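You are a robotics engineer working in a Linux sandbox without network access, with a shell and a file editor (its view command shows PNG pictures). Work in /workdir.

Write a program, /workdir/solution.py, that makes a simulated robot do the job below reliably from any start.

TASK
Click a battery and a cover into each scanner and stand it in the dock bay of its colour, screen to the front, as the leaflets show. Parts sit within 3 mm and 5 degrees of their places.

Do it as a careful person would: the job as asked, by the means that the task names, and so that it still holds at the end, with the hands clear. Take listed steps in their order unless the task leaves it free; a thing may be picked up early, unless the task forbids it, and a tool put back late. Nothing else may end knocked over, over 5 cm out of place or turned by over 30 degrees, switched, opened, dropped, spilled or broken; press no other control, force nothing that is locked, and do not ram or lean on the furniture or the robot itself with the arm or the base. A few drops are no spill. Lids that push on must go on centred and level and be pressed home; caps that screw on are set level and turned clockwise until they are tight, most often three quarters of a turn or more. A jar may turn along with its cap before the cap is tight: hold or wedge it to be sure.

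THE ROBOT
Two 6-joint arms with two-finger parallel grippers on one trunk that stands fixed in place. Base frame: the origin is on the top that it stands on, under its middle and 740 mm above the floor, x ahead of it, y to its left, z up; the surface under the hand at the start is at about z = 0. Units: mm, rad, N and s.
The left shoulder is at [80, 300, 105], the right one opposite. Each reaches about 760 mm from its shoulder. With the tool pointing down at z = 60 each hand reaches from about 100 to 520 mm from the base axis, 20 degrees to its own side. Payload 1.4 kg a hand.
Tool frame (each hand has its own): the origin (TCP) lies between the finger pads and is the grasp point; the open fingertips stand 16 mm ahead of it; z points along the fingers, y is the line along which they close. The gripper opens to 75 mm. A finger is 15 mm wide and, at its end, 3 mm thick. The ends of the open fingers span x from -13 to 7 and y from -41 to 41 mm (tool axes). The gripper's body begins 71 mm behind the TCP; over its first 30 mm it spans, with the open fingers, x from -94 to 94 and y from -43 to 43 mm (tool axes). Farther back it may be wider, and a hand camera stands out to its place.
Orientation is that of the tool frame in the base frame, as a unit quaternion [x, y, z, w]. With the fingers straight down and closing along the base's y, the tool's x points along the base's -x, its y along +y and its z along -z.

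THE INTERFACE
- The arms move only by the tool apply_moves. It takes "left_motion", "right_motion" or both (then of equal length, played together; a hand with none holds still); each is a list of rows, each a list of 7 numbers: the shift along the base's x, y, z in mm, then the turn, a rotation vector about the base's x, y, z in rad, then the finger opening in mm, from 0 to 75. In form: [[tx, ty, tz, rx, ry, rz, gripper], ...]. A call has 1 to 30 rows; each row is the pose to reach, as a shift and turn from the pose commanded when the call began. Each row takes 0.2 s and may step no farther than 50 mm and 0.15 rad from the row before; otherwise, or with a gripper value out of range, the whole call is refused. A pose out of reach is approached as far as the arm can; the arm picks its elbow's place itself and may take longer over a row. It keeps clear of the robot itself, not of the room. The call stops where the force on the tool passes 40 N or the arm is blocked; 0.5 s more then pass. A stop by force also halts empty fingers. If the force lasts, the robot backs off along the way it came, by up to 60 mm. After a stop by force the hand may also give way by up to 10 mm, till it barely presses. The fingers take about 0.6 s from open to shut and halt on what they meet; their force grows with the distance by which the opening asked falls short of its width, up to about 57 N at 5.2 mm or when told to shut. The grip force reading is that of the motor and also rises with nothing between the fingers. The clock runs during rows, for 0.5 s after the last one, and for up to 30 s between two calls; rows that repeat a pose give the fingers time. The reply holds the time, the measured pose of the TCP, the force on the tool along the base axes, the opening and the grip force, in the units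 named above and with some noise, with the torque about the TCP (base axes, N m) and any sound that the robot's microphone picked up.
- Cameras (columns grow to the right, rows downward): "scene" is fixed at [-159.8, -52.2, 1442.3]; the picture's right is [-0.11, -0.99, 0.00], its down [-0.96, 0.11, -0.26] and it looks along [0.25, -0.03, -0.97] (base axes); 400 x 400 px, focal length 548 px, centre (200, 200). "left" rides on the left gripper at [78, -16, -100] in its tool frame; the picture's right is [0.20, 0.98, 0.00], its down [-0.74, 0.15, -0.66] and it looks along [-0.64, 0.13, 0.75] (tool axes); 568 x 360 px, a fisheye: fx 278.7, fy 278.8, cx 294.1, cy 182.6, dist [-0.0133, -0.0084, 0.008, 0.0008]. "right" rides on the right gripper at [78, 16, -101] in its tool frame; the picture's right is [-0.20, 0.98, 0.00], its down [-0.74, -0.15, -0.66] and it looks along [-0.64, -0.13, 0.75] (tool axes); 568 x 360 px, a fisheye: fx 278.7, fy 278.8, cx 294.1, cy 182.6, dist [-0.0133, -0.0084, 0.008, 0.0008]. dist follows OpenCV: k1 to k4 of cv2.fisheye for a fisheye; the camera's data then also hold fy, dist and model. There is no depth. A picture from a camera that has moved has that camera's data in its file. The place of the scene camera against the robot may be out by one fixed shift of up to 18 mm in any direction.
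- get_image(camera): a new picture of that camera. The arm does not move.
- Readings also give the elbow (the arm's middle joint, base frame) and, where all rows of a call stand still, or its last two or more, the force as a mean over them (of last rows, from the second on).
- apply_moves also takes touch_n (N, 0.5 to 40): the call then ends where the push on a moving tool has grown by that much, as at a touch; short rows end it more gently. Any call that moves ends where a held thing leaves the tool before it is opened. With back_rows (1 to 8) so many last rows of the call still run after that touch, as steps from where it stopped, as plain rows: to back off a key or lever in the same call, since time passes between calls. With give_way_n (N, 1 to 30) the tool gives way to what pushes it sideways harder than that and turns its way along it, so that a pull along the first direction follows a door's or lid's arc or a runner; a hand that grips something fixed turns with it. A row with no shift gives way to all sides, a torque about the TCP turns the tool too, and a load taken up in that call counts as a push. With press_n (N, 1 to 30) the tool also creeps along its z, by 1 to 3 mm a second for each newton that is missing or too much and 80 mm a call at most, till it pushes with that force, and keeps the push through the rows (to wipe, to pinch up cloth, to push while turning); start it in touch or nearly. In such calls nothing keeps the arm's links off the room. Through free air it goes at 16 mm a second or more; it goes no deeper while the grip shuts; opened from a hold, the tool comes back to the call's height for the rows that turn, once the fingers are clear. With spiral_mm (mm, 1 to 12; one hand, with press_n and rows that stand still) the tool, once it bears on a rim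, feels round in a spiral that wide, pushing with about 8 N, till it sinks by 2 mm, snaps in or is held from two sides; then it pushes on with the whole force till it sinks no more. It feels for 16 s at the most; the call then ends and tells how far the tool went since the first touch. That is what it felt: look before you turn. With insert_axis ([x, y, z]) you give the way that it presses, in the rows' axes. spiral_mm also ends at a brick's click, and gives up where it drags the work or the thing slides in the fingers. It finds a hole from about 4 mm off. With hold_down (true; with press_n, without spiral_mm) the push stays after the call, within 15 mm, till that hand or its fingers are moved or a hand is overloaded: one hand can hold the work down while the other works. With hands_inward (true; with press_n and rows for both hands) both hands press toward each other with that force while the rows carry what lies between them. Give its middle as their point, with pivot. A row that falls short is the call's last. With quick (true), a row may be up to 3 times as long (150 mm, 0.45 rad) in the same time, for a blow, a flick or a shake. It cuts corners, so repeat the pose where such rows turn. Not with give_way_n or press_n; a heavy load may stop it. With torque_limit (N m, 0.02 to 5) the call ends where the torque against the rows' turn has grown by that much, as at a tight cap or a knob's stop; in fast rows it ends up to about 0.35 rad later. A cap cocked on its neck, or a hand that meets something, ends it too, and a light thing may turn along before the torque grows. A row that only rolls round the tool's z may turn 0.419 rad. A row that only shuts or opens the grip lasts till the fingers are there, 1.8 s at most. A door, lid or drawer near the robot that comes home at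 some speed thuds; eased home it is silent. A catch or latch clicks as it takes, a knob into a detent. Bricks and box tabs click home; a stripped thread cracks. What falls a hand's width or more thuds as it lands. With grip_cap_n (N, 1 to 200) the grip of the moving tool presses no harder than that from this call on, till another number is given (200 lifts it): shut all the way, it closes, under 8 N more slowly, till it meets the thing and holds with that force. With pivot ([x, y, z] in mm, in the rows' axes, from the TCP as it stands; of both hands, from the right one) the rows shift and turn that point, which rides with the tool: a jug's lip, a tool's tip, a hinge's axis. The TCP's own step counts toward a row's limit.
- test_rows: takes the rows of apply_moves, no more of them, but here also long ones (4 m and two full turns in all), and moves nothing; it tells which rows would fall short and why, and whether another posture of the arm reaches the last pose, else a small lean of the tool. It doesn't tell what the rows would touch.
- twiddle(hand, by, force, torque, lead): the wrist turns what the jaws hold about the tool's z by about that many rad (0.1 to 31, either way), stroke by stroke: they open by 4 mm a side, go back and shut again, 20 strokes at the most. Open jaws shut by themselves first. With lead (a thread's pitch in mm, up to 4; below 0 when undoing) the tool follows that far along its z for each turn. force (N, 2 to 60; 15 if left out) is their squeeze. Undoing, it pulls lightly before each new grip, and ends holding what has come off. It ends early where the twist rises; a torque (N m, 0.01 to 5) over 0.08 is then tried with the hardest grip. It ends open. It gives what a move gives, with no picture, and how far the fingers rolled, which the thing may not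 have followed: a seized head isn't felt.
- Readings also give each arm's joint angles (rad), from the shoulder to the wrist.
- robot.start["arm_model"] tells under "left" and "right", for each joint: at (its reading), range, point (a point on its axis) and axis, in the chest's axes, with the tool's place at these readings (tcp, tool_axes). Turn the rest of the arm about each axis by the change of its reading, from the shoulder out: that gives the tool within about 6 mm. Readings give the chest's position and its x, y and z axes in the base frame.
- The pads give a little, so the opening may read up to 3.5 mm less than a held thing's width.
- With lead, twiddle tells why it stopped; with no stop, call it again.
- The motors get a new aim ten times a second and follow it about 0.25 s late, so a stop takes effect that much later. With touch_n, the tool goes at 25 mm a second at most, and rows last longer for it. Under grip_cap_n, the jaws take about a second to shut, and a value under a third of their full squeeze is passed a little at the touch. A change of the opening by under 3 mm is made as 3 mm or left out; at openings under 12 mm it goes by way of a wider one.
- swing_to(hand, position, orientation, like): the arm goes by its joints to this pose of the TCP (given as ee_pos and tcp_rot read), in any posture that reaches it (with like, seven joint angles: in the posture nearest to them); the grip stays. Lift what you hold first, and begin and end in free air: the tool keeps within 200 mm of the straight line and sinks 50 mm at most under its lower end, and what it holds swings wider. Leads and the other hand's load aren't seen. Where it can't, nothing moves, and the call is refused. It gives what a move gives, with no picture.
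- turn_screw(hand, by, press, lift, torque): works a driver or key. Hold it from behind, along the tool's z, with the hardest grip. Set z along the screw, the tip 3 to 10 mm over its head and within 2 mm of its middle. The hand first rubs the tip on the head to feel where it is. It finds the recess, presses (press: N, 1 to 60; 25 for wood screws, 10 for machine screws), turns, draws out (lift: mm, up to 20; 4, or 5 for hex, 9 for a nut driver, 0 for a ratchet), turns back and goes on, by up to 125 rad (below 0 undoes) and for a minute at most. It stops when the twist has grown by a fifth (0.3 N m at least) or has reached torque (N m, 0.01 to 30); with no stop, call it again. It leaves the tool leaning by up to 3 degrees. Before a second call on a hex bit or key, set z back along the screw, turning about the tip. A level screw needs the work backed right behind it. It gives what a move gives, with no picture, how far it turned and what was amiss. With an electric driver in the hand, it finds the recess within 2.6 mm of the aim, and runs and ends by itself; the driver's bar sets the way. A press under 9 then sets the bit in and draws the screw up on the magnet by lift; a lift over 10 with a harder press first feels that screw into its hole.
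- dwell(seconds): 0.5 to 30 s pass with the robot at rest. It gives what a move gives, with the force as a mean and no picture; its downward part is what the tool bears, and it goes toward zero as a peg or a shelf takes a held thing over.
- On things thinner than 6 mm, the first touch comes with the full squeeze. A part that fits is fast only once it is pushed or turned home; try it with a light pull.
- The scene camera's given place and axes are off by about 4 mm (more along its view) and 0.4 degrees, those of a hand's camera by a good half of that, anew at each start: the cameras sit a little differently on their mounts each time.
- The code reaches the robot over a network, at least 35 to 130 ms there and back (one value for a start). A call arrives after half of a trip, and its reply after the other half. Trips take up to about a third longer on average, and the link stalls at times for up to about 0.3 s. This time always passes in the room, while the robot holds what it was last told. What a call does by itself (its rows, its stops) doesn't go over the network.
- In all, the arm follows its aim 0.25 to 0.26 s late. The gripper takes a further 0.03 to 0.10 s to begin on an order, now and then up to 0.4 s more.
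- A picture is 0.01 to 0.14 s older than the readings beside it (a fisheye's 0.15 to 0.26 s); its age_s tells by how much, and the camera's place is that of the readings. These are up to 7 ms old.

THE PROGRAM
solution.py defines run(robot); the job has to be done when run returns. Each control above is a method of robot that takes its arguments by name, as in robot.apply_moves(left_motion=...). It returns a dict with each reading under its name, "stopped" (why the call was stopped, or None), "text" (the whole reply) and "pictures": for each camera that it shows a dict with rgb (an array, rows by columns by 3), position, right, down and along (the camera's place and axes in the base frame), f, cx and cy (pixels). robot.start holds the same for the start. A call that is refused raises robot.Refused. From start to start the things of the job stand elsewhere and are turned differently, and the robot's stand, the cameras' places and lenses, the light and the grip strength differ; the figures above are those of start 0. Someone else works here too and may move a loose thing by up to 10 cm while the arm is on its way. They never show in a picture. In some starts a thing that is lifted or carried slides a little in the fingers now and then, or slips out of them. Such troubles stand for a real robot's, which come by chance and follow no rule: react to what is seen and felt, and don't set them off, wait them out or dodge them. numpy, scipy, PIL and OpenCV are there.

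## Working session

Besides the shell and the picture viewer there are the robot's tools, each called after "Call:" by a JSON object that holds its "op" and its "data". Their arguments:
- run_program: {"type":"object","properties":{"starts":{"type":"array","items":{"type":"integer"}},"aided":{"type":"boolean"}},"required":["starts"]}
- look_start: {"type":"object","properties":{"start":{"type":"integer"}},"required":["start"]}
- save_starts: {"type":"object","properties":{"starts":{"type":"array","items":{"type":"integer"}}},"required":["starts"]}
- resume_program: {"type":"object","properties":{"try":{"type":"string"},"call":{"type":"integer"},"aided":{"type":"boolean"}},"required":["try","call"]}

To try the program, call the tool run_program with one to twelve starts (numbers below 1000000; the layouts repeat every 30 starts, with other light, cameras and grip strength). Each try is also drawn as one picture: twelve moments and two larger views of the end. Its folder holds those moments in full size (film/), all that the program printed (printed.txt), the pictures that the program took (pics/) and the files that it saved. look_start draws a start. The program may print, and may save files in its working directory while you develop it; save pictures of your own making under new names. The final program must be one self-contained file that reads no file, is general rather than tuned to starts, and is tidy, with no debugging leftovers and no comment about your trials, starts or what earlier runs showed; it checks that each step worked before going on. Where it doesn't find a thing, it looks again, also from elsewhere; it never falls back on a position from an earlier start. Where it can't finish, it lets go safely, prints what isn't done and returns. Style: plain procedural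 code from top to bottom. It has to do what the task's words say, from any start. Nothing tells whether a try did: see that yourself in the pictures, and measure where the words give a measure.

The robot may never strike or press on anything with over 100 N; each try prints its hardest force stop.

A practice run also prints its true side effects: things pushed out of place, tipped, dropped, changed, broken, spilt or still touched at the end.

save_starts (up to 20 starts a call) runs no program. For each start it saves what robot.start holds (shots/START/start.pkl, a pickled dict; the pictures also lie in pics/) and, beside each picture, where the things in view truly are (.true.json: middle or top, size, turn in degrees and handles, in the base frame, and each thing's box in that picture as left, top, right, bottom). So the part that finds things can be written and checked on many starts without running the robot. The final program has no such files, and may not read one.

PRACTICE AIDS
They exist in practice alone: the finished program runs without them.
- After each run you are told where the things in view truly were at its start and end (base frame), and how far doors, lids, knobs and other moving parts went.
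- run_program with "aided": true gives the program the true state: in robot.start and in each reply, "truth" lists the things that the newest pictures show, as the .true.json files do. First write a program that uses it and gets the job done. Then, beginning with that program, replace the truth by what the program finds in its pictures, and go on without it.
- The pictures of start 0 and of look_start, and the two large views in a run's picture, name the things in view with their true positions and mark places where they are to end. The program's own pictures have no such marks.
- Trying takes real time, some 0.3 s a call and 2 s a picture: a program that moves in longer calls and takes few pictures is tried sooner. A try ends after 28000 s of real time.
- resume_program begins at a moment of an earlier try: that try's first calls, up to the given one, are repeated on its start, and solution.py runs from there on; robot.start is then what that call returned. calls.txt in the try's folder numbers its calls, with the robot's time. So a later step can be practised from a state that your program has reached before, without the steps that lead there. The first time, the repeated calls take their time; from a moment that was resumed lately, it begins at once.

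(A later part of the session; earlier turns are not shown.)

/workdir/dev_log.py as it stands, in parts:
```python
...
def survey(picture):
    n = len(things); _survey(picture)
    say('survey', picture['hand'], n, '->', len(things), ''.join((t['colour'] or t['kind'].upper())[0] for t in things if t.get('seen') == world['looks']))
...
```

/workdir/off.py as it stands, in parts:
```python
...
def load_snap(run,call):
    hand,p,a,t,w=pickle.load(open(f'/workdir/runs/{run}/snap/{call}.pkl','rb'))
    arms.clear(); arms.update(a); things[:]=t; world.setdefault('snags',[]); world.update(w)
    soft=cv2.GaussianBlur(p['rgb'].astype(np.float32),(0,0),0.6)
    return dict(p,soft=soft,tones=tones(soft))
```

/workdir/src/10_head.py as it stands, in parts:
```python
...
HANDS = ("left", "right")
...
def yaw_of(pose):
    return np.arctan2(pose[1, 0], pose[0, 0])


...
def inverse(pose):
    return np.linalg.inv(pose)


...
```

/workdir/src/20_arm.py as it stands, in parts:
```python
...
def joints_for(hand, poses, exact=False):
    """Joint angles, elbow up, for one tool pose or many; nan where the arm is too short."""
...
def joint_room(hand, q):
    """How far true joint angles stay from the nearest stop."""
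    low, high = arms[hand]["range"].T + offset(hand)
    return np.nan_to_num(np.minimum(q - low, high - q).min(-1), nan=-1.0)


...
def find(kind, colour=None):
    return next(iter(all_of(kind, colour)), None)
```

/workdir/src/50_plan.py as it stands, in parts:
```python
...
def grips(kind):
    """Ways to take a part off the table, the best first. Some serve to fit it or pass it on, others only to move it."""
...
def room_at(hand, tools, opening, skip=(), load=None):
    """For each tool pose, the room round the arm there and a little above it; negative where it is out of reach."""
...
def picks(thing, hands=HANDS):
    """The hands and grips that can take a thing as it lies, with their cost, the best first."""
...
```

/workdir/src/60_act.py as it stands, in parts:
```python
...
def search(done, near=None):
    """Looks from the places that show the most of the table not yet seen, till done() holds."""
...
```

```bash
cd /workdir && n=$(grep -n -m1 'TROUBLE' runs/018_start32/out.txt | cut -d: -f1); sed -n "$((n-26)),$((n+30))p" runs/018_start32/out.txt | cut -c1-260
```

```text
 229  236  213    nudge 0.9 -> 0.8 in 6
 230  236  214    hold q0.90 s0.73 gap 35.1 change [-0.03 -0.02  0.12  0.1   0.01 -0.02]
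 230  236  214    look yellowscanner[261. -60.] q1.00 s0.54 change [-0.17 -0.94  0.03 -0.23 -0.03 -0.02] REL [ 0.1  1.3 12.1 -0.2 -0.4  0.6] F [-2.   2.1 -0.5]
 236  242  218    nudge 1.4 -> 0.6 in 6
 238  243  220   hold q0.97 s0.73 gap 35.0 change [ 0.11 -0.52  0.27  0.46  0.    0.03]
 238  243  220   look yellowscanner[261. -60.] q0.97 s0.55 change [ 0.8  -0.55  0.08 -0.12 -0.11 -0.07] REL [ 0.  -0.1  5.8  0.  -0.8  0.1] F [ 1.9 -1.7  3. ]
 240  245  222   hold q0.98 s0.73 gap 35.0 change [-0.01  0.05 -0.05 -0.    0.    0.  ]
 240  245  222   look yellowscanner[261. -60.] q0.98 s0.56 change [-0.04 -0.22 -0.26 -0.09 -0.04 -0.15] REL [ 0.  -0.1  4.4  0.  -0.4  0.2] F [-3.1  4.1  5.2]
 242  247  223   hold q0.98 s0.73 gap 35.0 change [-0.   -0.01 -0.02 -0.03 -0.    0.  ]
 242  247  223   look yellowscanner[261. -61.] q1.00 s0.56 change [ 0.14  0.23 -0.5  -0.04 -0.07 -0.04] REL [ 0.  -0.1  3.1 -0.1 -0.2  0.3] F [-1.   2.2  8.3]
 244  248  225   hold q0.96 s0.73 gap 35.0 change [ 0.03  0.01 -0.07 -0.01  0.01 -0.01]
 244  248  225   look yellowscanner[261. -61.] q1.00 s0.57 change [-0.13 -0.2  -0.59 -0.09 -0.   -0.09] REL [ 0.  -0.   0.9 -0.2  0.1  0.4] F [-3.   4.1 11.6]
 246  250  227   hold q0.95 s0.73 gap 35.0 change [ 0.01 -0.02  0.02 -0.   -0.    0.01]
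 246  250  227   look yellowscanner[261. -61.] q1.00 s0.57 change [ 0.2  -0.05 -0.46  0.01 -0.01 -0.03] REL [ 0.  -0.1  0.9 -0.3  0.2  0.4] F [-1.1  1.4 15.3]
 248  252  229   hold q0.95 s0.73 gap 35.0 change [ 0.    0.01 -0.03 -0.01  0.   -0.  ]
 248  252  229   look yellowscanner[261. -61.] q1.00 s0.57 change [ 0.01 -0.07 -0.1  -0.01 -0.02 -0.03] REL [ 0.  -0.1  0.9 -0.3  0.3  0.4] F [ 0.8  0.9 20.2]
 250  253  231   hold q0.87 s0.73 gap 35.0 change [-0.04 -0.18 -0.29 -0.45 -0.02  0.04]
 250  253  231   look yellowscanner[261. -61.] q1.00 s0.57 change [-0.48 -0.2  -0.76 -0.06  0.08  0.01] REL [-0.  -0.3  0.5 -0.7  0.3  0.4] F [ 1.4 -1.4 24.9]
 252  255  233   hold q0.88 s0.73 gap 35.0 change [ 0.01 -0.    0.03  0.04 -0.    0.  ]
 252  255  233   look yellowscanner[261. -60.] q1.00 s0.57 change [-1.25 -0.99 -2.22 -0.24  0.27 -0.03] REL [-0.  -0.2  0.2 -0.5  0.2  0.4] F [ 2.  -1.1 27.6]
 254  257  235   hold q0.89 s0.73 gap 35.0 change [-0.02  0.02 -0.04 -0.06  0.    0.  ]
 254  257  235   look yellowscanner[261. -61.] q1.00 s0.56 change [-0.3  -0.28 -1.69 -0.08  0.16 -0.03] REL [ 0.  -0.1  0.  -0.5  0.1  0.4] F [ 0.8  0.7 31.1]
 256  258  237   hold q0.88 s0.75 gap 35.0 change [ 0.04  0.    0.09  0.09 -0.   -0.01]
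 258  260  239   hold q0.88 s0.75 gap 35.0 change [-0.    0.   -0.04 -0.05  0.    0.01]
 259  261  241   survey left 11 -> 11 Bgb
 259  261  241   look yellowscanner[262. -61.] q0.44 s0.41 change [-1.71 -0.73 -4.65 -0.2   0.71 -0.07] REL [ 0.8  0.2  0.6  0.2 -0.3  0.3] F [-1.   0.4 34.2]
 259  261  241   TROUBLE the scanner is not where it was
 259  261  241   truth s(460,19,87 92/90) s(260,-60,14 -91/0) s(274,42,14 -82/0) s(318,-186,14 -90/0) b(466,19,87 92/90) c(161,-327,7 -95/0) b(260,-60,20 -91/2) c(151,-419,7 -121/0) b(455,185,9 -86/0) c(266,-356,7 -80/0) b(445,247,9 -110/0) c(471,20,87 -88/90)
 259  261  241  recover
 264  268  247  search fn [262. -61.   0.]
 265  270  248   travel left [255. 315. 165.]
 267  272  249    STOP stopped in row 5 (left hand): the held thing left the tool; the commanded pose is now the measured one
 267  272  249    SOUND heard: snap
 267  272  249    TROUBLE the move was stopped: stopped in row 5 (left hand): the held thing left the tool; the commanded pose is now the measured one
 267  272  249    truth s(460,19,87 92/90) s(298,-15,14 -85/0) s(274,43,14 -82/0) s(318,-186,14 -90/0) b(466,19,87 92/90) c(161,-327,7 -95/0) b(298,-14,20 -85/1) c(151,-419,7 -121/0) b(455,185,9 -86/0) c(266,-356,7 -80/0) b(445,247,9 -110/0) c(471,20,87 -88/90
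 267  272  249   travel left [255. 315. 165.]
 269  276  251   travel right [ 280. -130.  150.] [..]
 272  278  253   survey right 11 -> 11 Dgby
 272  278  253  fit_part left battery[261. 315.] yellowscanner[300. -15.]
 272  278  253   travel right [ 255. -315.  165.]
 274  282  254   travel left [302. -14.  72.] [..]
 276  285  256   servo left yellowscanner[300. -15.] fn 3
 277  285  256    hold q0.42 s0.69 gap 0.0 change [ 0. -0.  0. -0.  0. -0.]
 277  285  256    look yellowscanner[300. -15.] q0.42 s0.69 change [-0.32 -0.04  0.06 -0.04  0.04  0.03] REL [ 1.6 -0.7 32.2  0.1 -0.3 -0.2] F [-4.   3.4 -0.5]
 277  285  256    TROUBLE the battery is not seen in the fingers
 277  285  256    truth s(460,19,87 92/90) s(298,-15,14 -85/0) s(274,43,14 -82/0) s(318,-186,14 -90/0) b(466,19,87 92/90) c(161,-327,7 -95/0) b(298,-14,20 -85/1) c(151,-419,7 -121/0) b(455,185,9 -86/0) c(266,-356,7 -80/0) b(445,247,9 -110/0) c(471,20,87 -88/90
 277  285  256  recover
 279  288  257  search fn [299. -17.   0.]
 280  290  258   travel left [280.  65. 150.] [..]
 283  291  260   survey left 10 -> 10 Dgby
 283  291  260   travel left [255. 315. 165.]
 285  294  261   travel right [280. -65. 150.] [..]
 288  299  264   survey right 10 -> 10 Dgy
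 288  299  264   travel right [ 255. -315.  165.]
 290  305  266   travel left [280.  65. 150.] [..]
 293  310  269   survey left 10 -> 10 Dgby
 293  310  269   travel left [255. 315. 165.]
```

```bash
cd /workdir && n=$(grep -n -m1 'TROUBLE' runs/018_start44/out.txt | cut -d: -f1); sed -n "$((n-16)),$((n+12))p" runs/018_start44/out.txt | cut -c1-230; echo; n=$(grep -n -m1 'TROUBLE' runs/018_start42/out.txt | cut -d: -f1); sed -n "$((n-12)),$((n+22))p" runs/018_start42/out.txt | cut -c1-230
```

```text
  66   80   74     look cover[ 305. -214.] q1.00 s1.00 change [ 0.12  0.02  0.04  0.02 -0.01 -0.06] 
  68   84   74    servo right cover[ 305. -214.] fn 1.5
  69   84   75     look cover[ 305. -214.] q0.92 s1.00 change [-0.85 -0.64 -0.03 -0.06  0.13  0.14] 
  69   84   75    close_on right cover[ 305. -214.] 52
  72   87   78    hold q1.00 s0.67 gap 51.5 change [-0.03  0.13 -0.06  0.18  0.01  0.12]
  72   87   78  fit_part right cover[ 303. -215.] redscanner[263.  95.]
  72   87   78   travel left [255. 315. 165.]
  74   90   79   travel right [263.  96.  65.] [..]
  76   96   83   servo right redscanner[263.  95.] fn 3
  77   96   84    hold q0.94 s0.53 gap 51.5 change [ 0.05 -0.1   0.01  0.05 -0.05 -0.14]
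  77   96   84    look redscanner[263.  96.] q1.00 s0.25 change [ 1.23  1.92 -0.48  0.06  0.01 -0.03] REL [-1.3  1.6 33.4  1.   0.3  0.2] F [1.5 1.5 1.6]
  78   97   84    nudge 3.5 -> 1.2 in 1
  79   97   85    hold q0.91 s0.53 gap 51.5 change [-0.02  0.05 -0.05 -0.02  0.    0.03]
  81   98   86    hold q0.92 s0.53 gap 51.5 change [-0.01 -0.   -0.02  0.04  0.01 -0.01]
  82  100   89    survey right 12 -> 12 gbyB
  82  100   89    look redscanner[264.  95.] q0.18 s0.79 change [ 0.68  0.    1.07  0.04 -0.65 -0.02] REL [ 0.2  1.1 23.8  0.6 -1.4  0.8] F [-1.2 -2.2 -0.2]
  82  100   89    TROUBLE the scanner is not where it was
  82  100   89    truth s(263,93,14 80/0) s(263,-110,14 -88/0) s(304,205,14 -96/0) s(291,3,14 -87/0) b(145,230,9 -118/0) c(176,-199,7 -124/0) b(263,93,20 79/0) c(231,-340,7 -59/0) b(355,295,9 -90/0) c(440,-241,7 -109/0) b(445,397,
  82  100   89  recover
  84  103   91  search fn [264.  95.   0.]
  85  105   92   travel right [ 255. -315.  165.]
  87  110   96   travel left [230. 195. 150.] [..]
  90  112   98   survey left 12 -> 12 gDBrbCy
  90  112   98  fit_part right cover[ 262. -315.] redscanner[264.  94.]
  90  112   98   travel left [255. 315. 165.]
  92  115  100   travel right [264.  95.  65.] [..]
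  94  120  104   servo right redscanner[264.  94.] fn 3
  95  120  104    hold q0.91 s0.54 gap 51.5 change [ 0.03 -0.06  0.07  0.01 -0.02 -0.02]
  95  120  104    look redscanner[265.  95.] q0.97 s0.25 change [ 1.93 -1.18  1.1  -0.13 -0.36 -0.  ] REL [ 0.6 -5.3 32.8  0.1  0.5  0.7] F [1.  0.7 0.9]

  31   44   48      nudge 1.5 -> 1.5 in 0
  32   44   49      look yellowscanner[313. -24.] q1.00 s1.00 change [ 2.12 -2.07  0.91 -0.1  -0.23 -0.32] 
  34   46   49     servo left yellowscanner[313. -24.] fn 1.5
  35   46   50      look yellowscanner[313. -25.] q0.99 s0.94 change [ 2.08 -1.02  1.31 -0.   -0.27 -0.15] 
  38   49   51      nudge 1.6 -> 0.7 in 3
  39   49   52      look yellowscanner[312. -25.] q0.99 s0.92 change [ 0.66 -0.31  2.14  0.06 -0.25  0.05] 
  39   49   52     close_on left yellowscanner[312. -25.] 56
  42   52   54     hold q1.00 s0.76 gap 55.5 change [ 0.21  0.13  0.32 -0.07 -0.   -0.53]
  42   52   54    put_down left [ 170. -120.    0.]
  42   52   54     travel left [ 156. -121.   54.] [..]
  45   55   56     hold q1.00 s0.76 gap 55.5 change [ 0.03  0.1  -0.17 -0.13  0.01 -0.06]
  45   55   57     survey left 13 -> 13 rb
  51   62   62     TROUBLE the left arm is held up
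  51   62   62     truth s(240,174,14 -89/0) s(172,-116,14 -84/1) s(291,267,14 91/0) s(253,74,14 -81/0) b(199,409,9 -90/0) c(141,-25,7 -114/0) b(195,493,9 -85/0) c(209,-194,7 -85/0) b(243,343,9 -87/0) c(330,-110,7 -103/0) b(308,47
  51   62   62  recover
  55   67   65  lay_aside left
  55   67   65   put_down left [230. -60.   0.]
  55   67   65    travel left [235. -47.  54.] [..]
  58   73   70    hold q0.98 s0.76 gap 55.5 change [-0.06 -0.08  0.05 -0.06  0.03  0.14]
  58   73   71    survey left 13 -> 13 CC
  62   78   75    nudge 3.1 -> 0.5 in 3
  64   80   76    let_go left 70
  68   84   78    look yellowscanner[228. -59.] q0.93 s1.00 change [ 0.1   1.43  6.35  0.74  0.85 -0.07] 
  68   84   78  bring_to_middle redscanner[241. 173.]
  68   84   79   move yellowscanner[228. -59.] arr arr
  68   84   79    pick_up right yellowscanner[228. -59.] way0.6
  68   84   79     travel left [255. 315. 165.]
  70   90   81     travel right [232. -49.  61.] [..]
  74   95   84     survey right 13 -> 13 CyCb
  74   95   84     servo right yellowscanner[231. -59.] fn 3
  75   95   85      look yellowscanner[231. -59.] q0.98 s0.98 change [-0.04 -0.09  0.07  0.03 -0.   -0.04] 
  76   98   86      nudge 1.8 -> 1.8 in 0
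  77   98   86      look yellowscanner[231. -58.] q0.98 s0.90 change [-0.25 -0.92  0.23 -0.1   0.01 -0.16] 
  79   99   87     servo right yellowscanner[231. -58.] fn 1.5
  80   99   87      look yellowscanner[231. -58.] q0.97 s0.98 change [ 1.67  0.88 -0.4   0.15 -0.19  0.11] 
```

```bash
cd /workdir && n=$(grep -n -m1 'do not get down' runs/018_start43/out.txt | cut -d: -f1); sed -n "$((n-14)),$((n+18))p" runs/018_start43/out.txt | cut -c1-230; sed -n 1,60p runs/018_start38/out.txt | grep -v hold | cut -c1-170; tail -5 runs/018_start38/printed.txt
```

```text
 383  400  352   SOUND heard: snap
 384  400  352   hold q0.96 s0.74 gap 35.2 change [ 0.01  0.01  0.21  0.31 -0.01  0.02]
 384  400  352   look greenscanner[235.  74.] q0.98 s0.50 change [ 0.64  0.65  0.4   0.08 -0.07  0.01] REL [ 0.  -0.1  0.1 -0.   0.1 -0.3] F [ 0.   0.5 19.3]
 384  400  352   let_go left 46
 387  404  355  fetch cover greenscanner[235.  74.]
 387  404  355   pick_up right cover[ 387. -401.] way0.2
 387  404  355    travel right [ 385. -402.   60.] [..]
 392  409  359    survey right 8 -> 8 DC
 392  409  359    servo right cover[ 387. -402.] fn 3
 393  409  359     look cover[ 387. -402.] q1.00 s1.00 change [-0.06 -0.1   0.08  0.    0.01 -0.05] 
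 395  412  360     nudge 3.3 -> 1.0 in 1
 396  412  361     look cover[ 386. -402.] q1.00 s1.00 change [-0.25  1.38  0.28  0.15  0.03  0.13] 
 398  414  361    servo right cover[ 386. -402.] fn 1.5
 399  414  362     look cover[ 387. -402.] q1.00 s1.00 change [-0.64 -0.25 -0.65  0.2  -0.04 -0.07] 
 399  414  362    TROUBLE the fingers do not get down beside the cover
 399  414  362    truth s(465,69,87 90/94) s(460,-19,87 88/90) s(235,73,14 -103/0) s(325,-114,14 -91/0) b(470,69,87 90/94) c(237,-296,7 -78/0) b(235,73,19 -103/0) c(471,-20,87 88/90) b(445,236,9 -119/0) c(476,69,86 90/94) c(386,-4
 399  414  362  recover
 402  418  363  fetch cover greenscanner[235.  74.]
 402  418  364   pick_up right cover[ 238. -296.] way0.2
 402  418  364    travel right [ 236. -297.   60.] [..]
 406  422  366    survey right 8 -> 8 bC
 406  422  366    servo right cover[ 238. -296.] fn 3
 407  422  367     look cover[ 238. -296.] q1.00 s1.00 change [-0.01 -0.04  0.14  0.02  0.01 -0.  ] 
 408  424  367     nudge 4.4 -> 0.4 in 1
 409  424  368     look cover[ 238. -296.] q1.00 s1.00 change [ 0.09 -1.12  0.36 -0.14 -0.01  0.03] 
 411  425  369    servo right cover[ 238. -296.] fn 1.5
 412  425  369     look cover[ 238. -296.] q0.99 s1.00 change [-0.56  0.7   0.39  0.16  0.06 -0.02] 
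 412  425  369    close_on right cover[ 238. -296.] 52
 415  428  372    hold q1.00 s0.67 gap 51.6 change [ 0.18  0.44  0.25 -0.04 -0.04 -0.12]
 415  428  372  fit_part right cover[ 236. -297.] greenscanner[235.  74.]
 415  428  372   travel left [255. 315. 165.]
 417  431  374   travel right [235.  74.  64.] [..]
 419  436  377   servo right greenscanner[235.  74.] fn 3
   0    0    0  search fn None
   0    0    0   travel left [330. 130. 150.] [..]
   3    3    6   survey left 0 -> 3 rDB
   3    3    6   travel left [230.  65. 150.] [..]
   6    6   14   survey left 3 -> 5 rDCC
   6    6   14   travel left [255. 315. 165.]
   8   11   15   travel right [ 280. -195.  150.] [..]
  11   15   22   survey right 5 -> 6 CC
  11   15   22   travel left [280. 390. 150.] [..]
  14   19   29   survey left 6 -> 8 DBBB
  14   19   29   travel left [280. 455. 150.] [..]
  17   24   34   survey left 8 -> 8 BBB
  17   24   34   travel right [230. -65. 150.] [..]
  20   27   38   survey right 8 -> 11 rCCybC
  20   27   38   travel right [ 280. -325.  150.] [..]
  23   32   42   survey right 11 -> 11 CCC
  23   32   42   travel left [280. 325. 150.] [..]
  26   36   47   survey left 11 -> 13 BBgB
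  26   36   47  bring_to_middle redscanner[316. 186.]
  26   36   48   move yellowscanner[282. -21.] arr arr
  26   36   48    pick_up right yellowscanner[282. -21.] way0.4
  26   36   48     travel right [268. -20.  61.] [..]
  30   44   52     survey right 13 -> 13 rCCyb
  30   44   52     servo right yellowscanner[282. -21.] fn 3
  31   44   53      look yellowscanner[282. -21.] q1.00 s1.00 change [ 0.04  0.09  0.1   0.01  0.   -0.01] 
  33   47   54     servo right yellowscanner[282. -21.] fn 1.5
  34   47   54      look yellowscanner[282. -21.] q1.00 s0.94 change [-1.41 -0.02  0.88  0.07  0.21 -0.05] 
  34   47   54     close_on right yellowscanner[282. -21.] 56
  37   50   57    put_down right [ 320. -240.    0.]
  37   50   57     travel right [ 308. -247.   56.] [..]
  40   54   60     survey right 13 -> 13 CC
  41   56   61     nudge 0.8 -> 0.8 in 0
  42   58   62     let_go right 70
  45   61   64     look yellowscanner[ 319. -240.] q1.00 s1.00 change [-0.68 -1.65 -0.86 -0.36  0.09 -0.14] 
  45   61   64  bring_to_middle redscanner[317. 185.]
  45   61   65   move redscanner[317. 185.] arr arr
  45   61   65    pick_up left redscanner[317. 185.] way0.4
  45   61   65     travel left [304. 182.  61.] [..]
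  49   68   69     survey left 13 -> 13 rDBBbg
  49   68   69     servo left redscanner[316. 185.] fn 3
  50   68   69      look redscanner[316. 185.] q0.99 s1.00 change [-0.03  0.    0.1   0.01 -0.01  0.03] 
  51   70   70      nudge 3.5 -> 1.0 in 1
  52   70   70      look redscanner[316. 185.] q0.99 s1.00 change [-0.02  0.11  0.4   0.05 -0.05 -0.  ] 
  54   72   71     servo left redscanner[316. 185.] fn 1.5
  55   72   71      look redscanner[316. 185.] q0.98 s0.94 change [ 0.75 -0.5   0.33 -0.07 -0.18 -0.07] 
  55   72   71     close_on left redscanner[316. 185.] 56
  58   75   74    put_down left [260. -20.   0.]
  58   75   74     travel right [ 255. -315.  165.]
  60   77   75     travel left [248. -20.  56.] [..]
  63   81   79     survey left 13 -> 13 CCybg
  65   84   81     nudge 1.6 -> 0.5 in 1
  66   86   82     let_go left 70
  70   90   84     look redscanner[260. -20.] q1.00 s1.00 change [ 0.69 -0.42  2.86  0.13 -0.45 -0.25] 
  70   90   84  fetch battery redscanner[260. -20.]
  70   90   84   pick_up left battery[267. 392.] way0.0
  70   90   84    travel left [266. 393.  67.] [..]
Trouble: the scanner cannot be taken, or has no place to go
Trouble: the scanner cannot be taken, or has no place to go
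Trouble: the scanner cannot be taken, or has no place to go
Trouble: the scanner cannot be taken, or has no place to go
Not done: the scanners red, yellow, green, blue
```

```bash
cd /workdir && for f in runs/*/out.txt; do grep -H -B4 'STOP.*left the tool' $f | cut -c1-150 | sed 's/runs\///; s/\/out.txt//' ; done | head -90; cat runs/015_start32/printed.txt | tail -5; ls runs/015_start32
```

```text
015_start32- 195  217  288     hold q1.00 s0.79 gap 55.5 change [-0.1  -0.13  0.01 -0.1  -0.05  0.09]
015_start32- 195  217  288    put_down right [260. -60.   0.]
015_start32- 195  217  288     travel left [255. 315. 165.]
015_start32- 197  220  291     travel right [247. -60.  57.] [..]
015_start32: 199  223  294      STOP stopped in row 13 (right hand): the held thing left the tool; the commanded pose is now the measured
--
015_start32- 398  433  539     look battery[228. 130.] q0.78 s1.00 change [ 0.04  0.11  0.07 -0.    0.01 -0.05] 
015_start32- 399  436  540    servo left battery[228. 130.] fn 1.5
015_start32- 400  436  541     look battery[228. 130.] q0.82 s1.00 change [ 0.15 -0.06  0.42 -0.03 -0.11 -0.01] 
015_start32- 400  436  541    close_on left battery[228. 130.] 36
015_start32: 402  439  544    STOP stopped in row 5 (left hand): the held thing left the tool; the commanded pose is now the measured one
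--
015_start32- 415  452  555      nudge 1.9 -> 0.8 in 4
015_start32- 416  452  556      look battery[456. 185.] q0.77 s1.00 change [ 0.51  1.01  0.8   0.14 -0.16 -0.14] 
015_start32- 417  454  557      nudge 1.7 -> 0.6 in 1
015_start32- 417  454  557     close_on left battery[456. 185.] 36
015_start32: 419  457  560     STOP stopped in row 5 (left hand): the held thing left the tool; the commanded pose is now the measured on
--
015_start32- 439  479  580     look battery[237. 125.] q0.83 s1.00 change [-0.   -0.53  0.55 -0.06 -0.03 -0.02] 
015_start32- 441  481  582     nudge 2.3 -> 0.6 in 2
015_start32- 442  481  582     look battery[237. 125.] q0.83 s1.00 change [-0.42 -0.43  0.15 -0.04  0.01 -0.09] 
015_start32- 442  481  582    close_on left battery[237. 125.] 36
015_start32: 444  485  585    STOP stopped in row 5 (left hand): the held thing left the tool; the commanded pose is now the measured one
018_start32- 259  261  241   truth s(460,19,87 92/90) s(260,-60,14 -91/0) s(274,42,14 -82/0) s(318,-186,14 -90/0) b(466,19,87 92/90) c(16
018_start32- 259  261  241  recover
018_start32- 264  268  247  search fn [262. -61.   0.]
018_start32- 265  270  248   travel left [255. 315. 165.]
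018_start32: 267  272  249    STOP stopped in row 5 (left hand): the held thing left the tool; the commanded pose is now the measured one
018_start38-1594 2401 2388   hold q0.98 s0.81 gap 55.7 change [-0.08 -0.51  0.8   0.01  0.    0.01]
018_start38-1594 2401 2388  stand_in_dock left bluescanner[231.  -8.]
018_start38-1594 2401 2388   travel right [ 255. -315.  165.]
018_start38-1596 2406 2393   travel left [402.   8. 173.] [..]
018_start38:1599 2409 2396    STOP stopped in row 4 (left hand): the held thing left the tool; the commanded pose is now the measured one
--
018_start38-1683 2501 2489   hold q0.99 s0.80 gap 55.7 change [-0.23 -0.32  0.38 -0.84  0.08 -0.25]
018_start38-1683 2501 2489  stand_in_dock left bluescanner[233.  -8.]
018_start38-1683 2501 2489   travel right [ 255. -315.  165.]
018_start38-1685 2506 2494   travel left [403.   8. 169.] [..]
018_start38:1687 2510 2497    STOP stopped in row 10 (left hand): the held thing left the tool; the commanded pose is now the measured on
Trouble: no clear way for the right hand
Trouble: no clear way for the right hand
Trouble: no clear way for the right hand
Trouble: no clear way for the right hand
Not done: the scanners blue
calls.txt
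film
film.png
out.txt
pics
printed.txt
snap
solution.py
```

```bash
cd /workdir && awk '$1>=392 && $1<=470' runs/015_start32/out.txt | grep -v -E 'travel|nudge' | cut -c1-170 | head -70
```

```text
 397  433  538    survey left 9 -> 9 gB
 397  433  538    servo left battery[228. 130.] fn 3
 398  433  539     look battery[228. 130.] q0.78 s1.00 change [ 0.04  0.11  0.07 -0.    0.01 -0.05] 
 399  436  540    servo left battery[228. 130.] fn 1.5
 400  436  541     look battery[228. 130.] q0.82 s1.00 change [ 0.15 -0.06  0.42 -0.03 -0.11 -0.01] 
 400  436  541    close_on left battery[228. 130.] 36
 402  439  544    STOP stopped in row 5 (left hand): the held thing left the tool; the commanded pose is now the measured one
 402  439  544    TROUBLE the move was stopped: stopped in row 5 (left hand): the held thing left the tool; the commanded pose is now the measured one
 402  439  544    truth [('scanner', [465.0, 19.0, 87.0], 90.0, 94), ('scanner', [465.0, -69.0, 87.0], 90.0, 94), ('scanner', [274.0, 42.0, 14.0], -82.0, 0), ('scanner', 
 402  439  544  recover
 404  441  545  fetch battery greenscanner[275.  42.]
 404  441  545   move battery[455. 185.] arr arr
 404  441  546    pick_up left battery[455. 185.] way2.0
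 408  446  550     survey left 8 -> 8 B
 408  446  550     servo left battery[455. 185.] fn 3
 409  446  551      look battery[455. 185.] q0.82 s1.00 change [ 0.05 -0.06  0.13 -0.01 -0.   -0.01] 
 410  448  552     servo left battery[455. 185.] fn 1.5
 411  448  553      look battery[455. 185.] q0.80 s1.00 change [ 0.97 -0.96 -1.26 -0.35  0.01 -0.14] 
 416  452  556      look battery[456. 185.] q0.77 s1.00 change [ 0.51  1.01  0.8   0.14 -0.16 -0.14] 
 417  454  557     close_on left battery[456. 185.] 36
 419  457  560     STOP stopped in row 5 (left hand): the held thing left the tool; the commanded pose is now the measured one
 419  457  560     TROUBLE the move was stopped: stopped in row 5 (left hand): the held thing left the tool; the commanded pose is now the measured one
 419  457  560     truth [('scanner', [465.0, 19.0, 87.0], 90.0, 94), ('scanner', [465.0, -69.0, 87.0], 90.0, 94), ('scanner', [274.0, 42.0, 14.0], -82.0, 0), ('scanner',
 419  457  560  recover
 421  459  561  fetch battery greenscanner[275.  42.]
 421  459  561   search fn None
 425  462  564    survey right 7 -> 7 DbCC
 428  465  567    survey right 7 -> 7 Db
 432  470  572    survey left 7 -> 8 DgbB
 432  470  572   pick_up left battery[237. 125.] way0.0
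 436  476  578    survey left 8 -> 9 DgBC
 436  476  578    servo left battery[237. 125.] fn 3
 437  476  579     look battery[237. 125.] q0.81 s1.00 change [ 0.08 -0.13  0.23  0.   -0.01 -0.02] 
 438  479  580    servo left battery[237. 125.] fn 1.5
 439  479  580     look battery[237. 125.] q0.83 s1.00 change [-0.   -0.53  0.55 -0.06 -0.03 -0.02] 
 442  481  582     look battery[237. 125.] q0.83 s1.00 change [-0.42 -0.43  0.15 -0.04  0.01 -0.09] 
 442  481  582    close_on left battery[237. 125.] 36
 444  485  585    STOP stopped in row 5 (left hand): the held thing left the tool; the commanded pose is now the measured one
 444  485  585    TROUBLE the move was stopped: stopped in row 5 (left hand): the held thing left the tool; the commanded pose is now the measured one
 444  485  585    truth [('scanner', [465.0, 19.0, 87.0], 90.0, 94), ('scanner', [465.0, -69.0, 87.0], 90.0, 94), ('scanner', [274.0, 42.0, 14.0], -82.0, 0), ('scanner', 
 444  485  585  recover
 446  487  587  fetch battery greenscanner[275.  42.]
 446  487  587   search fn None
 449  488  589    survey right 8 -> 8 Db
 452  491  592    survey right 8 -> 8 DgbCC
 456  495  596    survey left 8 -> 9 DgB
 456  495  596   pick_up left battery[240. 124.] way0.0
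 460  499  601    survey left 9 -> 9 gB
 460  499  601    servo left battery[239. 124.] fn 3
 461  499  602     look battery[239. 124.] q0.81 s1.00 change [ 0.04 -0.15  0.09 -0.01  0.    0.06] 
 462  502  603    servo left battery[239. 124.] fn 1.5
 463  502  604     look battery[239. 124.] q0.81 s1.00 change [-0.53 -0.19  0.41 -0.01 -0.03 -0.07] 
 467  505  606     look battery[239. 124.] q0.81 s1.00 change [-0.84 -0.62  0.06 -0.12  0.14  0.  ] 
 467  505  606    close_on left battery[239. 124.] 36
 470  508  610    hold q0.83 s0.74 gap 35.0 change [ 0.05 -0.08 -0.26 -0.19  0.03 -0.02]
 470  508  610  fit_part left battery[239. 123.] greenscanner[275.  42.]
```

```bash
cd /workdir && awk '($1>=1570 && $1<=1615) || ($1>=1670 && $1<=1700)' runs/018_start38/out.txt | grep -v -E 'nudge' | cut -c1-330 | head -70
```

```text
1571 2374 2358   servo right bluescanner[244.  64.] fn 1.5
1572 2374 2359    look bluescanner[244.  64.] q0.89 s0.89 change [-1.11 -0.46  0.05  0.02  0.09  0.08] 
1572 2374 2359   close_on right bluescanner[244.  64.] 56
1575 2377 2362   hold q0.95 s0.71 gap 55.5 change [-0.08 -0.04  0.3   0.1  -0.12  0.18]
1575 2377 2362  hand_over right bluescanner[243.  64.] [24. -0. 32.]
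1575 2377 2362   travel right [235. -26. 135.] [..]
1579 2383 2369   hold q0.90 s0.62 gap 55.5 change [ 0.11  0.08 -0.04  0.02 -0.02  0.09]
1580 2385 2370   travel left [235.  64. 187.]
1582 2390 2375   servo left bluescanner[232.  -7.] fn 3
1583 2390 2375    look bluescanner[231.  -9.] q0.96 s0.71 change [-0.06 -1.31  2.79 -0.8  -0.32 -0.11] 
1586 2392 2378    look bluescanner[231.  -9.] q0.98 s0.70 change [-0.4  -0.01  1.03 -0.39 -0.15 -0.04] 
1587 2394 2380   servo left bluescanner[231.  -9.] fn 1.5
1588 2394 2381    look bluescanner[230. -10.] q0.99 s0.70 change [ 0.06  1.78  2.82 -0.52 -0.22  0.22] 
1590 2395 2382    look bluescanner[230. -10.] q0.99 s0.72 change [-0.07  0.11  0.67 -0.15 -0.03  0.01] 
1590 2395 2382   close_on left bluescanner[230. -10.] 56
1594 2401 2388   hold q0.98 s0.81 gap 55.7 change [-0.08 -0.51  0.8   0.01  0.    0.01]
1594 2401 2388  stand_in_dock left bluescanner[231.  -8.]
1594 2401 2388   travel right [ 255. -315.  165.]
1596 2406 2393   travel left [402.   8. 173.] [..]
1599 2409 2396    STOP stopped in row 4 (left hand): the held thing left the tool; the commanded pose is now the measured one
1599 2409 2396    TROUBLE the move was stopped: stopped in row 4 (left hand): the held thing left the tool; the commanded pose is now the measured one
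1599 2409 2396    truth s(279,373,32 62/14) s(317,-240,14 -63/0) s(270,300,14 -76/0) s(234,25,14 -15/0) b(234,25,19 -15/1) c(108,24,7 -92/0) b(201,481,9 -97/0) c(228,-174,7 -80/0) b(433,374,9 -81/0) c(234,25,25 -15/0) b(309,482,9 98/0) c(441,-144,7 -120/0)
1599 2409 2396  recover
1601 2411 2396  search fn [271. -12.   0.]
1602 2413 2397   travel left [230.   0. 150.] [..]
1605 2416 2400   stands False q0.06 s0.38 [ 1.15 -0.01  0.38 -0.32  0.15  0.86] [456.68 139.01]
1605 2416 2401   survey left 11 -> 11 DCCbC
1605 2416 2401  bring_to_middle bluescanner[235.  25.]
1605 2416 2402   move bluescanner[235.  25.] arr arr
1605 2416 2402    pick_up right bluescanner[235.  25.] way0.4
1605 2416 2402     travel left [255. 315. 165.]
1607 2423 2404     travel right [238.  35.  61.] [..]
1611 2429 2408     survey right 11 -> 11 DbC
1611 2429 2408     servo right bluescanner[235.  25.] fn 3
1612 2429 2409      look bluescanner[235.  25.] q0.76 s0.67 change [ 0.    0.32  0.06  0.02 -0.    0.04] 
1614 2432 2410     servo right bluescanner[235.  25.] fn 1.5
1615 2432 2410      look bluescanner[235.  25.] q0.68 s0.64 change [ 0.02 -0.19  0.96 -0.06  0.01 -0.15] 
1670 2489 2472    look bluescanner[234.  -7.] q0.99 s0.64 change [-0.76 -1.09  2.59 -0.78 -0.22 -0.13] 
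1672 2490 2474    look bluescanner[234.  -8.] q1.00 s0.65 change [ 1.03  1.21  1.16 -0.49 -0.03  0.3 ] 
1673 2492 2476   servo left bluescanner[234.  -8.] fn 1.5
1674 2492 2477    look bluescanner[233.  -8.] q0.99 s0.65 change [ 0.54  1.87  2.58 -0.55 -0.2   0.25] 
1678 2495 2482    look bluescanner[233.  -8.] q0.99 s0.68 change [ 0.3   0.05  0.46 -0.15  0.01  0.13] 
1678 2495 2482   close_on left bluescanner[233.  -8.] 56
1683 2501 2489   hold q0.99 s0.80 gap 55.7 change [-0.23 -0.32  0.38 -0.84  0.08 -0.25]
1683 2501 2489  stand_in_dock left bluescanner[233.  -8.]
1683 2501 2489   travel right [ 255. -315.  165.]
1685 2506 2494   travel left [403.   8. 169.] [..]
1687 2510 2497    STOP stopped in row 10 (left hand): the held thing left the tool; the commanded pose is now the measured one
1687 2510 2497    TROUBLE the move was stopped: stopped in row 10 (left hand): the held thing left the tool; the commanded pose is now the measured one
1687 2510 2497    truth s(279,373,32 62/14) s(317,-240,14 -63/0) s(270,300,14 -76/0) s(216,26,14 47/0) b(216,26,19 48/0) c(98,25,7 -93/0) b(201,481,9 -97/0) c(228,-174,7 -80/0) b(433,374,9 -81/0) c(216,26,25 47/0) b(309,482,9 98/0) c(441,-144,7 -120/0)
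1687 2510 2497  recover
1689 2512 2498  search fn [328. -10.   0.]
1690 2514 2499   travel left [280.  65. 150.] [..]
1693 2517 2502   stands False q0.00 s0.22 [ 0.08 -0.    0.   -0.    0.03 -0.  ] [456.87 139.01]
1693 2517 2503   survey left 11 -> 11 DCCygB
1693 2517 2503   travel left [330.   0. 150.] [..]
1696 2522 2507   stands False q0.12 s0.71 [ 0.37 -2.06 -1.68 -1.35 -0.99  0.01] [456.88 139.01]
1696 2522 2507   survey left 11 -> 11 Db
1696 2522 2508  bring_to_middle bluescanner[217.  26.]
1696 2522 2508   move bluescanner[217.  26.] arr arr
1696 2522 2508    TROUBLE the scanner cannot be taken, or has no place to go
1696 2522 2508    truth s(279,373,32 62/14) s(317,-240,14 -63/0) s(270,300,14 -76/0) s(216,26,14 47/0) b(216,26,19 48/0) c(98,25,7 -93/0) b(201,481,9 -97/0) c(228,-174,7 -80/0) b(433,374,9 -81/0) c(216,26,25 47/0) b(309,482,9 98/0) c(441,-144,7 -120/0)
1696 2522 2508  recover
1698 2527 2509  bring_to_middle bluescanner[217.  26.]
1698 2527 2510   move bluescanner[217.  26.] arr arr
1698 2527 2510    TROUBLE the scanner cannot be taken, or has no place to go
1698 2527 2510    truth s(279,373,32 62/14) s(317,-240,14 -63/0) s(270,300,14 -76/0) s(216,26,14 47/0) b(216,26,19 48/0) c(98,25,7 -93/0) b(201,481,9 -97/0) c(228,-174,7 -80/0) b(433,374,9 -81/0) c(216,26,25 47/0) b(309,482,9 98/0) c(441,-144,7 -120/0)
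1698 2527 2510  recover
1700 2529 2511  bring_to_middle bluescanner[217.  26.]
1700 2529 2511   move bluescanner[217.  26.] arr arr
```

```bash
cd /workdir && python3 - <<'E'
import glob,re
for f in sorted(glob.glob('runs/01[2-9]*/out.txt')):
    n=0;lifts=0;out=[]
    last=''
    for l in open(f):
        if 'close_on' in l: lifts+=1; last=' '.join(l.split()[4:6])[:22]
        m=re.search(r'hold q(\S+) s(\S+) gap (\S+) change \[(.*?)\]',l)
        if m:
            v=[float(x) for x in m.group(4).split()]
            if max(map(abs,v[:3]))>2 or max(map(abs,v[3:]))>2.5: out.append((l.split()[0],last,m.group(1),v))
    print(f,lifts,len(out))
    for o in out[:8]: print('    ',o)
E
```

```text
runs/012_start7/out.txt 4 0
runs/013_start7/out.txt 10 3
     ('147', '', '0.99', [0.35, -3.17, -0.34, -0.53, 0.05, 0.63])
     ('443', 'right cover[', '0.73', [-0.14, 1.4, -2.13, 1.23, -0.03, -0.04])
     ('459', 'right cover[', '0.74', [0.19, -1.73, -2.96, -2.19, -0.12, 0.01])
runs/014_start32/out.txt 1 0
runs/014_start35/out.txt 1 0
runs/014_start38/out.txt 1 0
runs/014_start40/out.txt 1 0
runs/015_start32/out.txt 21 0
runs/015_start35/out.txt 19 2
     ('153', 'left redscanner[229.', '0.85', [0.06, -2.74, -1.27, 0.92, -0.05, 0.05])
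     ('404', 'right greenscanner[320', '0.90', [0.15, 0.36, -9.92, 1.82, -0.09, 0.17])
runs/015_start38/out.txt 9 0
runs/015_start40/out.txt 21 0
runs/016_start32/out.txt 0 0
runs/018_start32/out.txt 6 1
     ('175', 'right yellowscanner[', '0.99', [0.03, -0.92, -2.91, -3.96, -0.0, -0.14])
runs/018_start38/out.txt 10 0
runs/018_start41/out.txt 2 12
     ('280', 'right cover[', '0.74', [0.04, -0.41, 5.54, 9.13, 0.17, 0.02])
     ('338', 'right cover[', '0.75', [-0.06, 0.08, -3.23, -3.7, -0.12, -0.08])
     ('788', 'right cover[', '0.81', [-0.07, 0.55, 2.54, 3.1, 0.21, -0.25])
     ('817', 'right cover[', '0.68', [0.01, -0.05, -2.64, -3.43, -0.0, 0.14])
     ('1097', 'right cover[', '0.78', [-0.02, 0.28, 2.37, 4.71, 0.18, 0.34])
     ('1358', 'right cover[', '0.77', [0.02, -0.07, -2.27, -4.31, -0.08, -0.09])
     ('1527', 'right cover[', '0.55', [-0.02, 1.76, 2.47, 11.05, 0.17, 0.03])
     ('1536', 'right cover[', '0.69', [0.16, -0.26, -6.78, -1.08, 0.02, 0.01])
runs/018_start42/out.txt 14 0
runs/018_start43/out.txt 16 0
runs/018_start44/out.txt 5 0
```

```bash
cd /workdir
cat > tmp/g2.py <<'E'
exec(open('/workdir/off.py').read())
p=load_snap('018_start38',1696); survey(p)
for t in things: print(t['kind'],t['colour'],t['pose'][:2,3],round(np.degrees(yaw_of(t['pose']))),t['lost'])
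s=find('scanner','blue')
print(len(picks(s)))
for hand in HANDS:
  for w in grips('scanner')[:10]:
    tool=s['pose']@inverse(w['grip']); q=joints_for(hand,tool)
    print(hand,w['cost'],q,joint_room(hand,q).round(2),room_at(hand,tool,w['opening'],[s]))
E
python3 tmp/g2.py
```

```text
scanner red [259.66 -20.83] -90 True
dock None [456.95 138.98] -90 False
cover None [ 442.24 -143.44] 60 False
cover None [ 230.15 -174.24] 100 False
scanner yellow [ 318.82 -240.14] -63 False
scanner blue [217.47  26.14] 48 False
cover None [109.16  24.3 ] 88 False
scanner green [271.23 300.46] -76 False
battery None [434.17 374.88] -81 False
battery None [201.65 482.09] -97 False
battery None [309.4  482.42] 98 False
0
left 0.4 [ 1.12  0.11  2.12  0.91  1.57 -2.76] -0.71 [-99.]
left 0.4 [ 1.16  0.03  2.2   0.91  1.57 -2.72] -0.68 [-99.]
left 0.6000000000000001 [1.04 0.4  1.75 0.99 1.57 0.29] 0.61 [-14.]
left 0.6000000000000001 [1.06 0.32 1.86 0.96 1.57 0.32] 0.64 [-9.84]
left 1.0 [ 1.1   0.17  2.04  0.92  1.57 -2.78] -0.74 [-99.]
left 1.2 [1.02 0.46 1.66 1.02 1.57 0.28] 0.58 [-14.]
left 1.4 [ 1.08  0.29  1.88  1.17  1.5  -2.81] -0.77 [-99.]
left 1.4 [ 1.11  0.2   1.99  1.15  1.5  -2.78] -0.74 [-99.]
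left 1.4 [ 1.18 -0.04  2.33  0.66  1.66 -2.71] -0.67 [-99.]
left 1.4 [ 1.22 -0.12  2.41  0.67  1.67 -2.67] -0.62 [-99.]
right 0.4 [ 1.21  0.43  1.72  0.99  1.57 -1.19] 0.57 [-14.]
right 0.4 [ 1.27  0.46  1.67  1.01  1.57 -1.13] 0.55 [-4.74]
right 0.6000000000000001 [0.98 0.35 1.84 0.96 1.57 1.72] 0.31 [-14.]
right 0.6000000000000001 [1.05 0.36 1.81 0.96 1.57 1.79] 0.24 [-9.87]
right 1.0 [ 1.17  0.41  1.76  0.98  1.57 -1.23] 0.58 [-14.]
right 1.2 [0.93 0.34 1.85 0.95 1.57 1.67] 0.36 [-14.]
right 1.4 [ 1.11  0.36  1.79  0.93  1.37 -1.28] 0.63 [-13.85]
right 1.4 [ 1.18  0.38  1.76  0.93  1.37 -1.22] 0.63 [-5.47]
right 1.4 [ 1.3   0.52  1.63  1.09  1.76 -1.09] 0.47 [-11.95]
right 1.4 [ 1.36  0.57  1.56  1.12  1.75 -1.03] 0.44 [-4.95]
```

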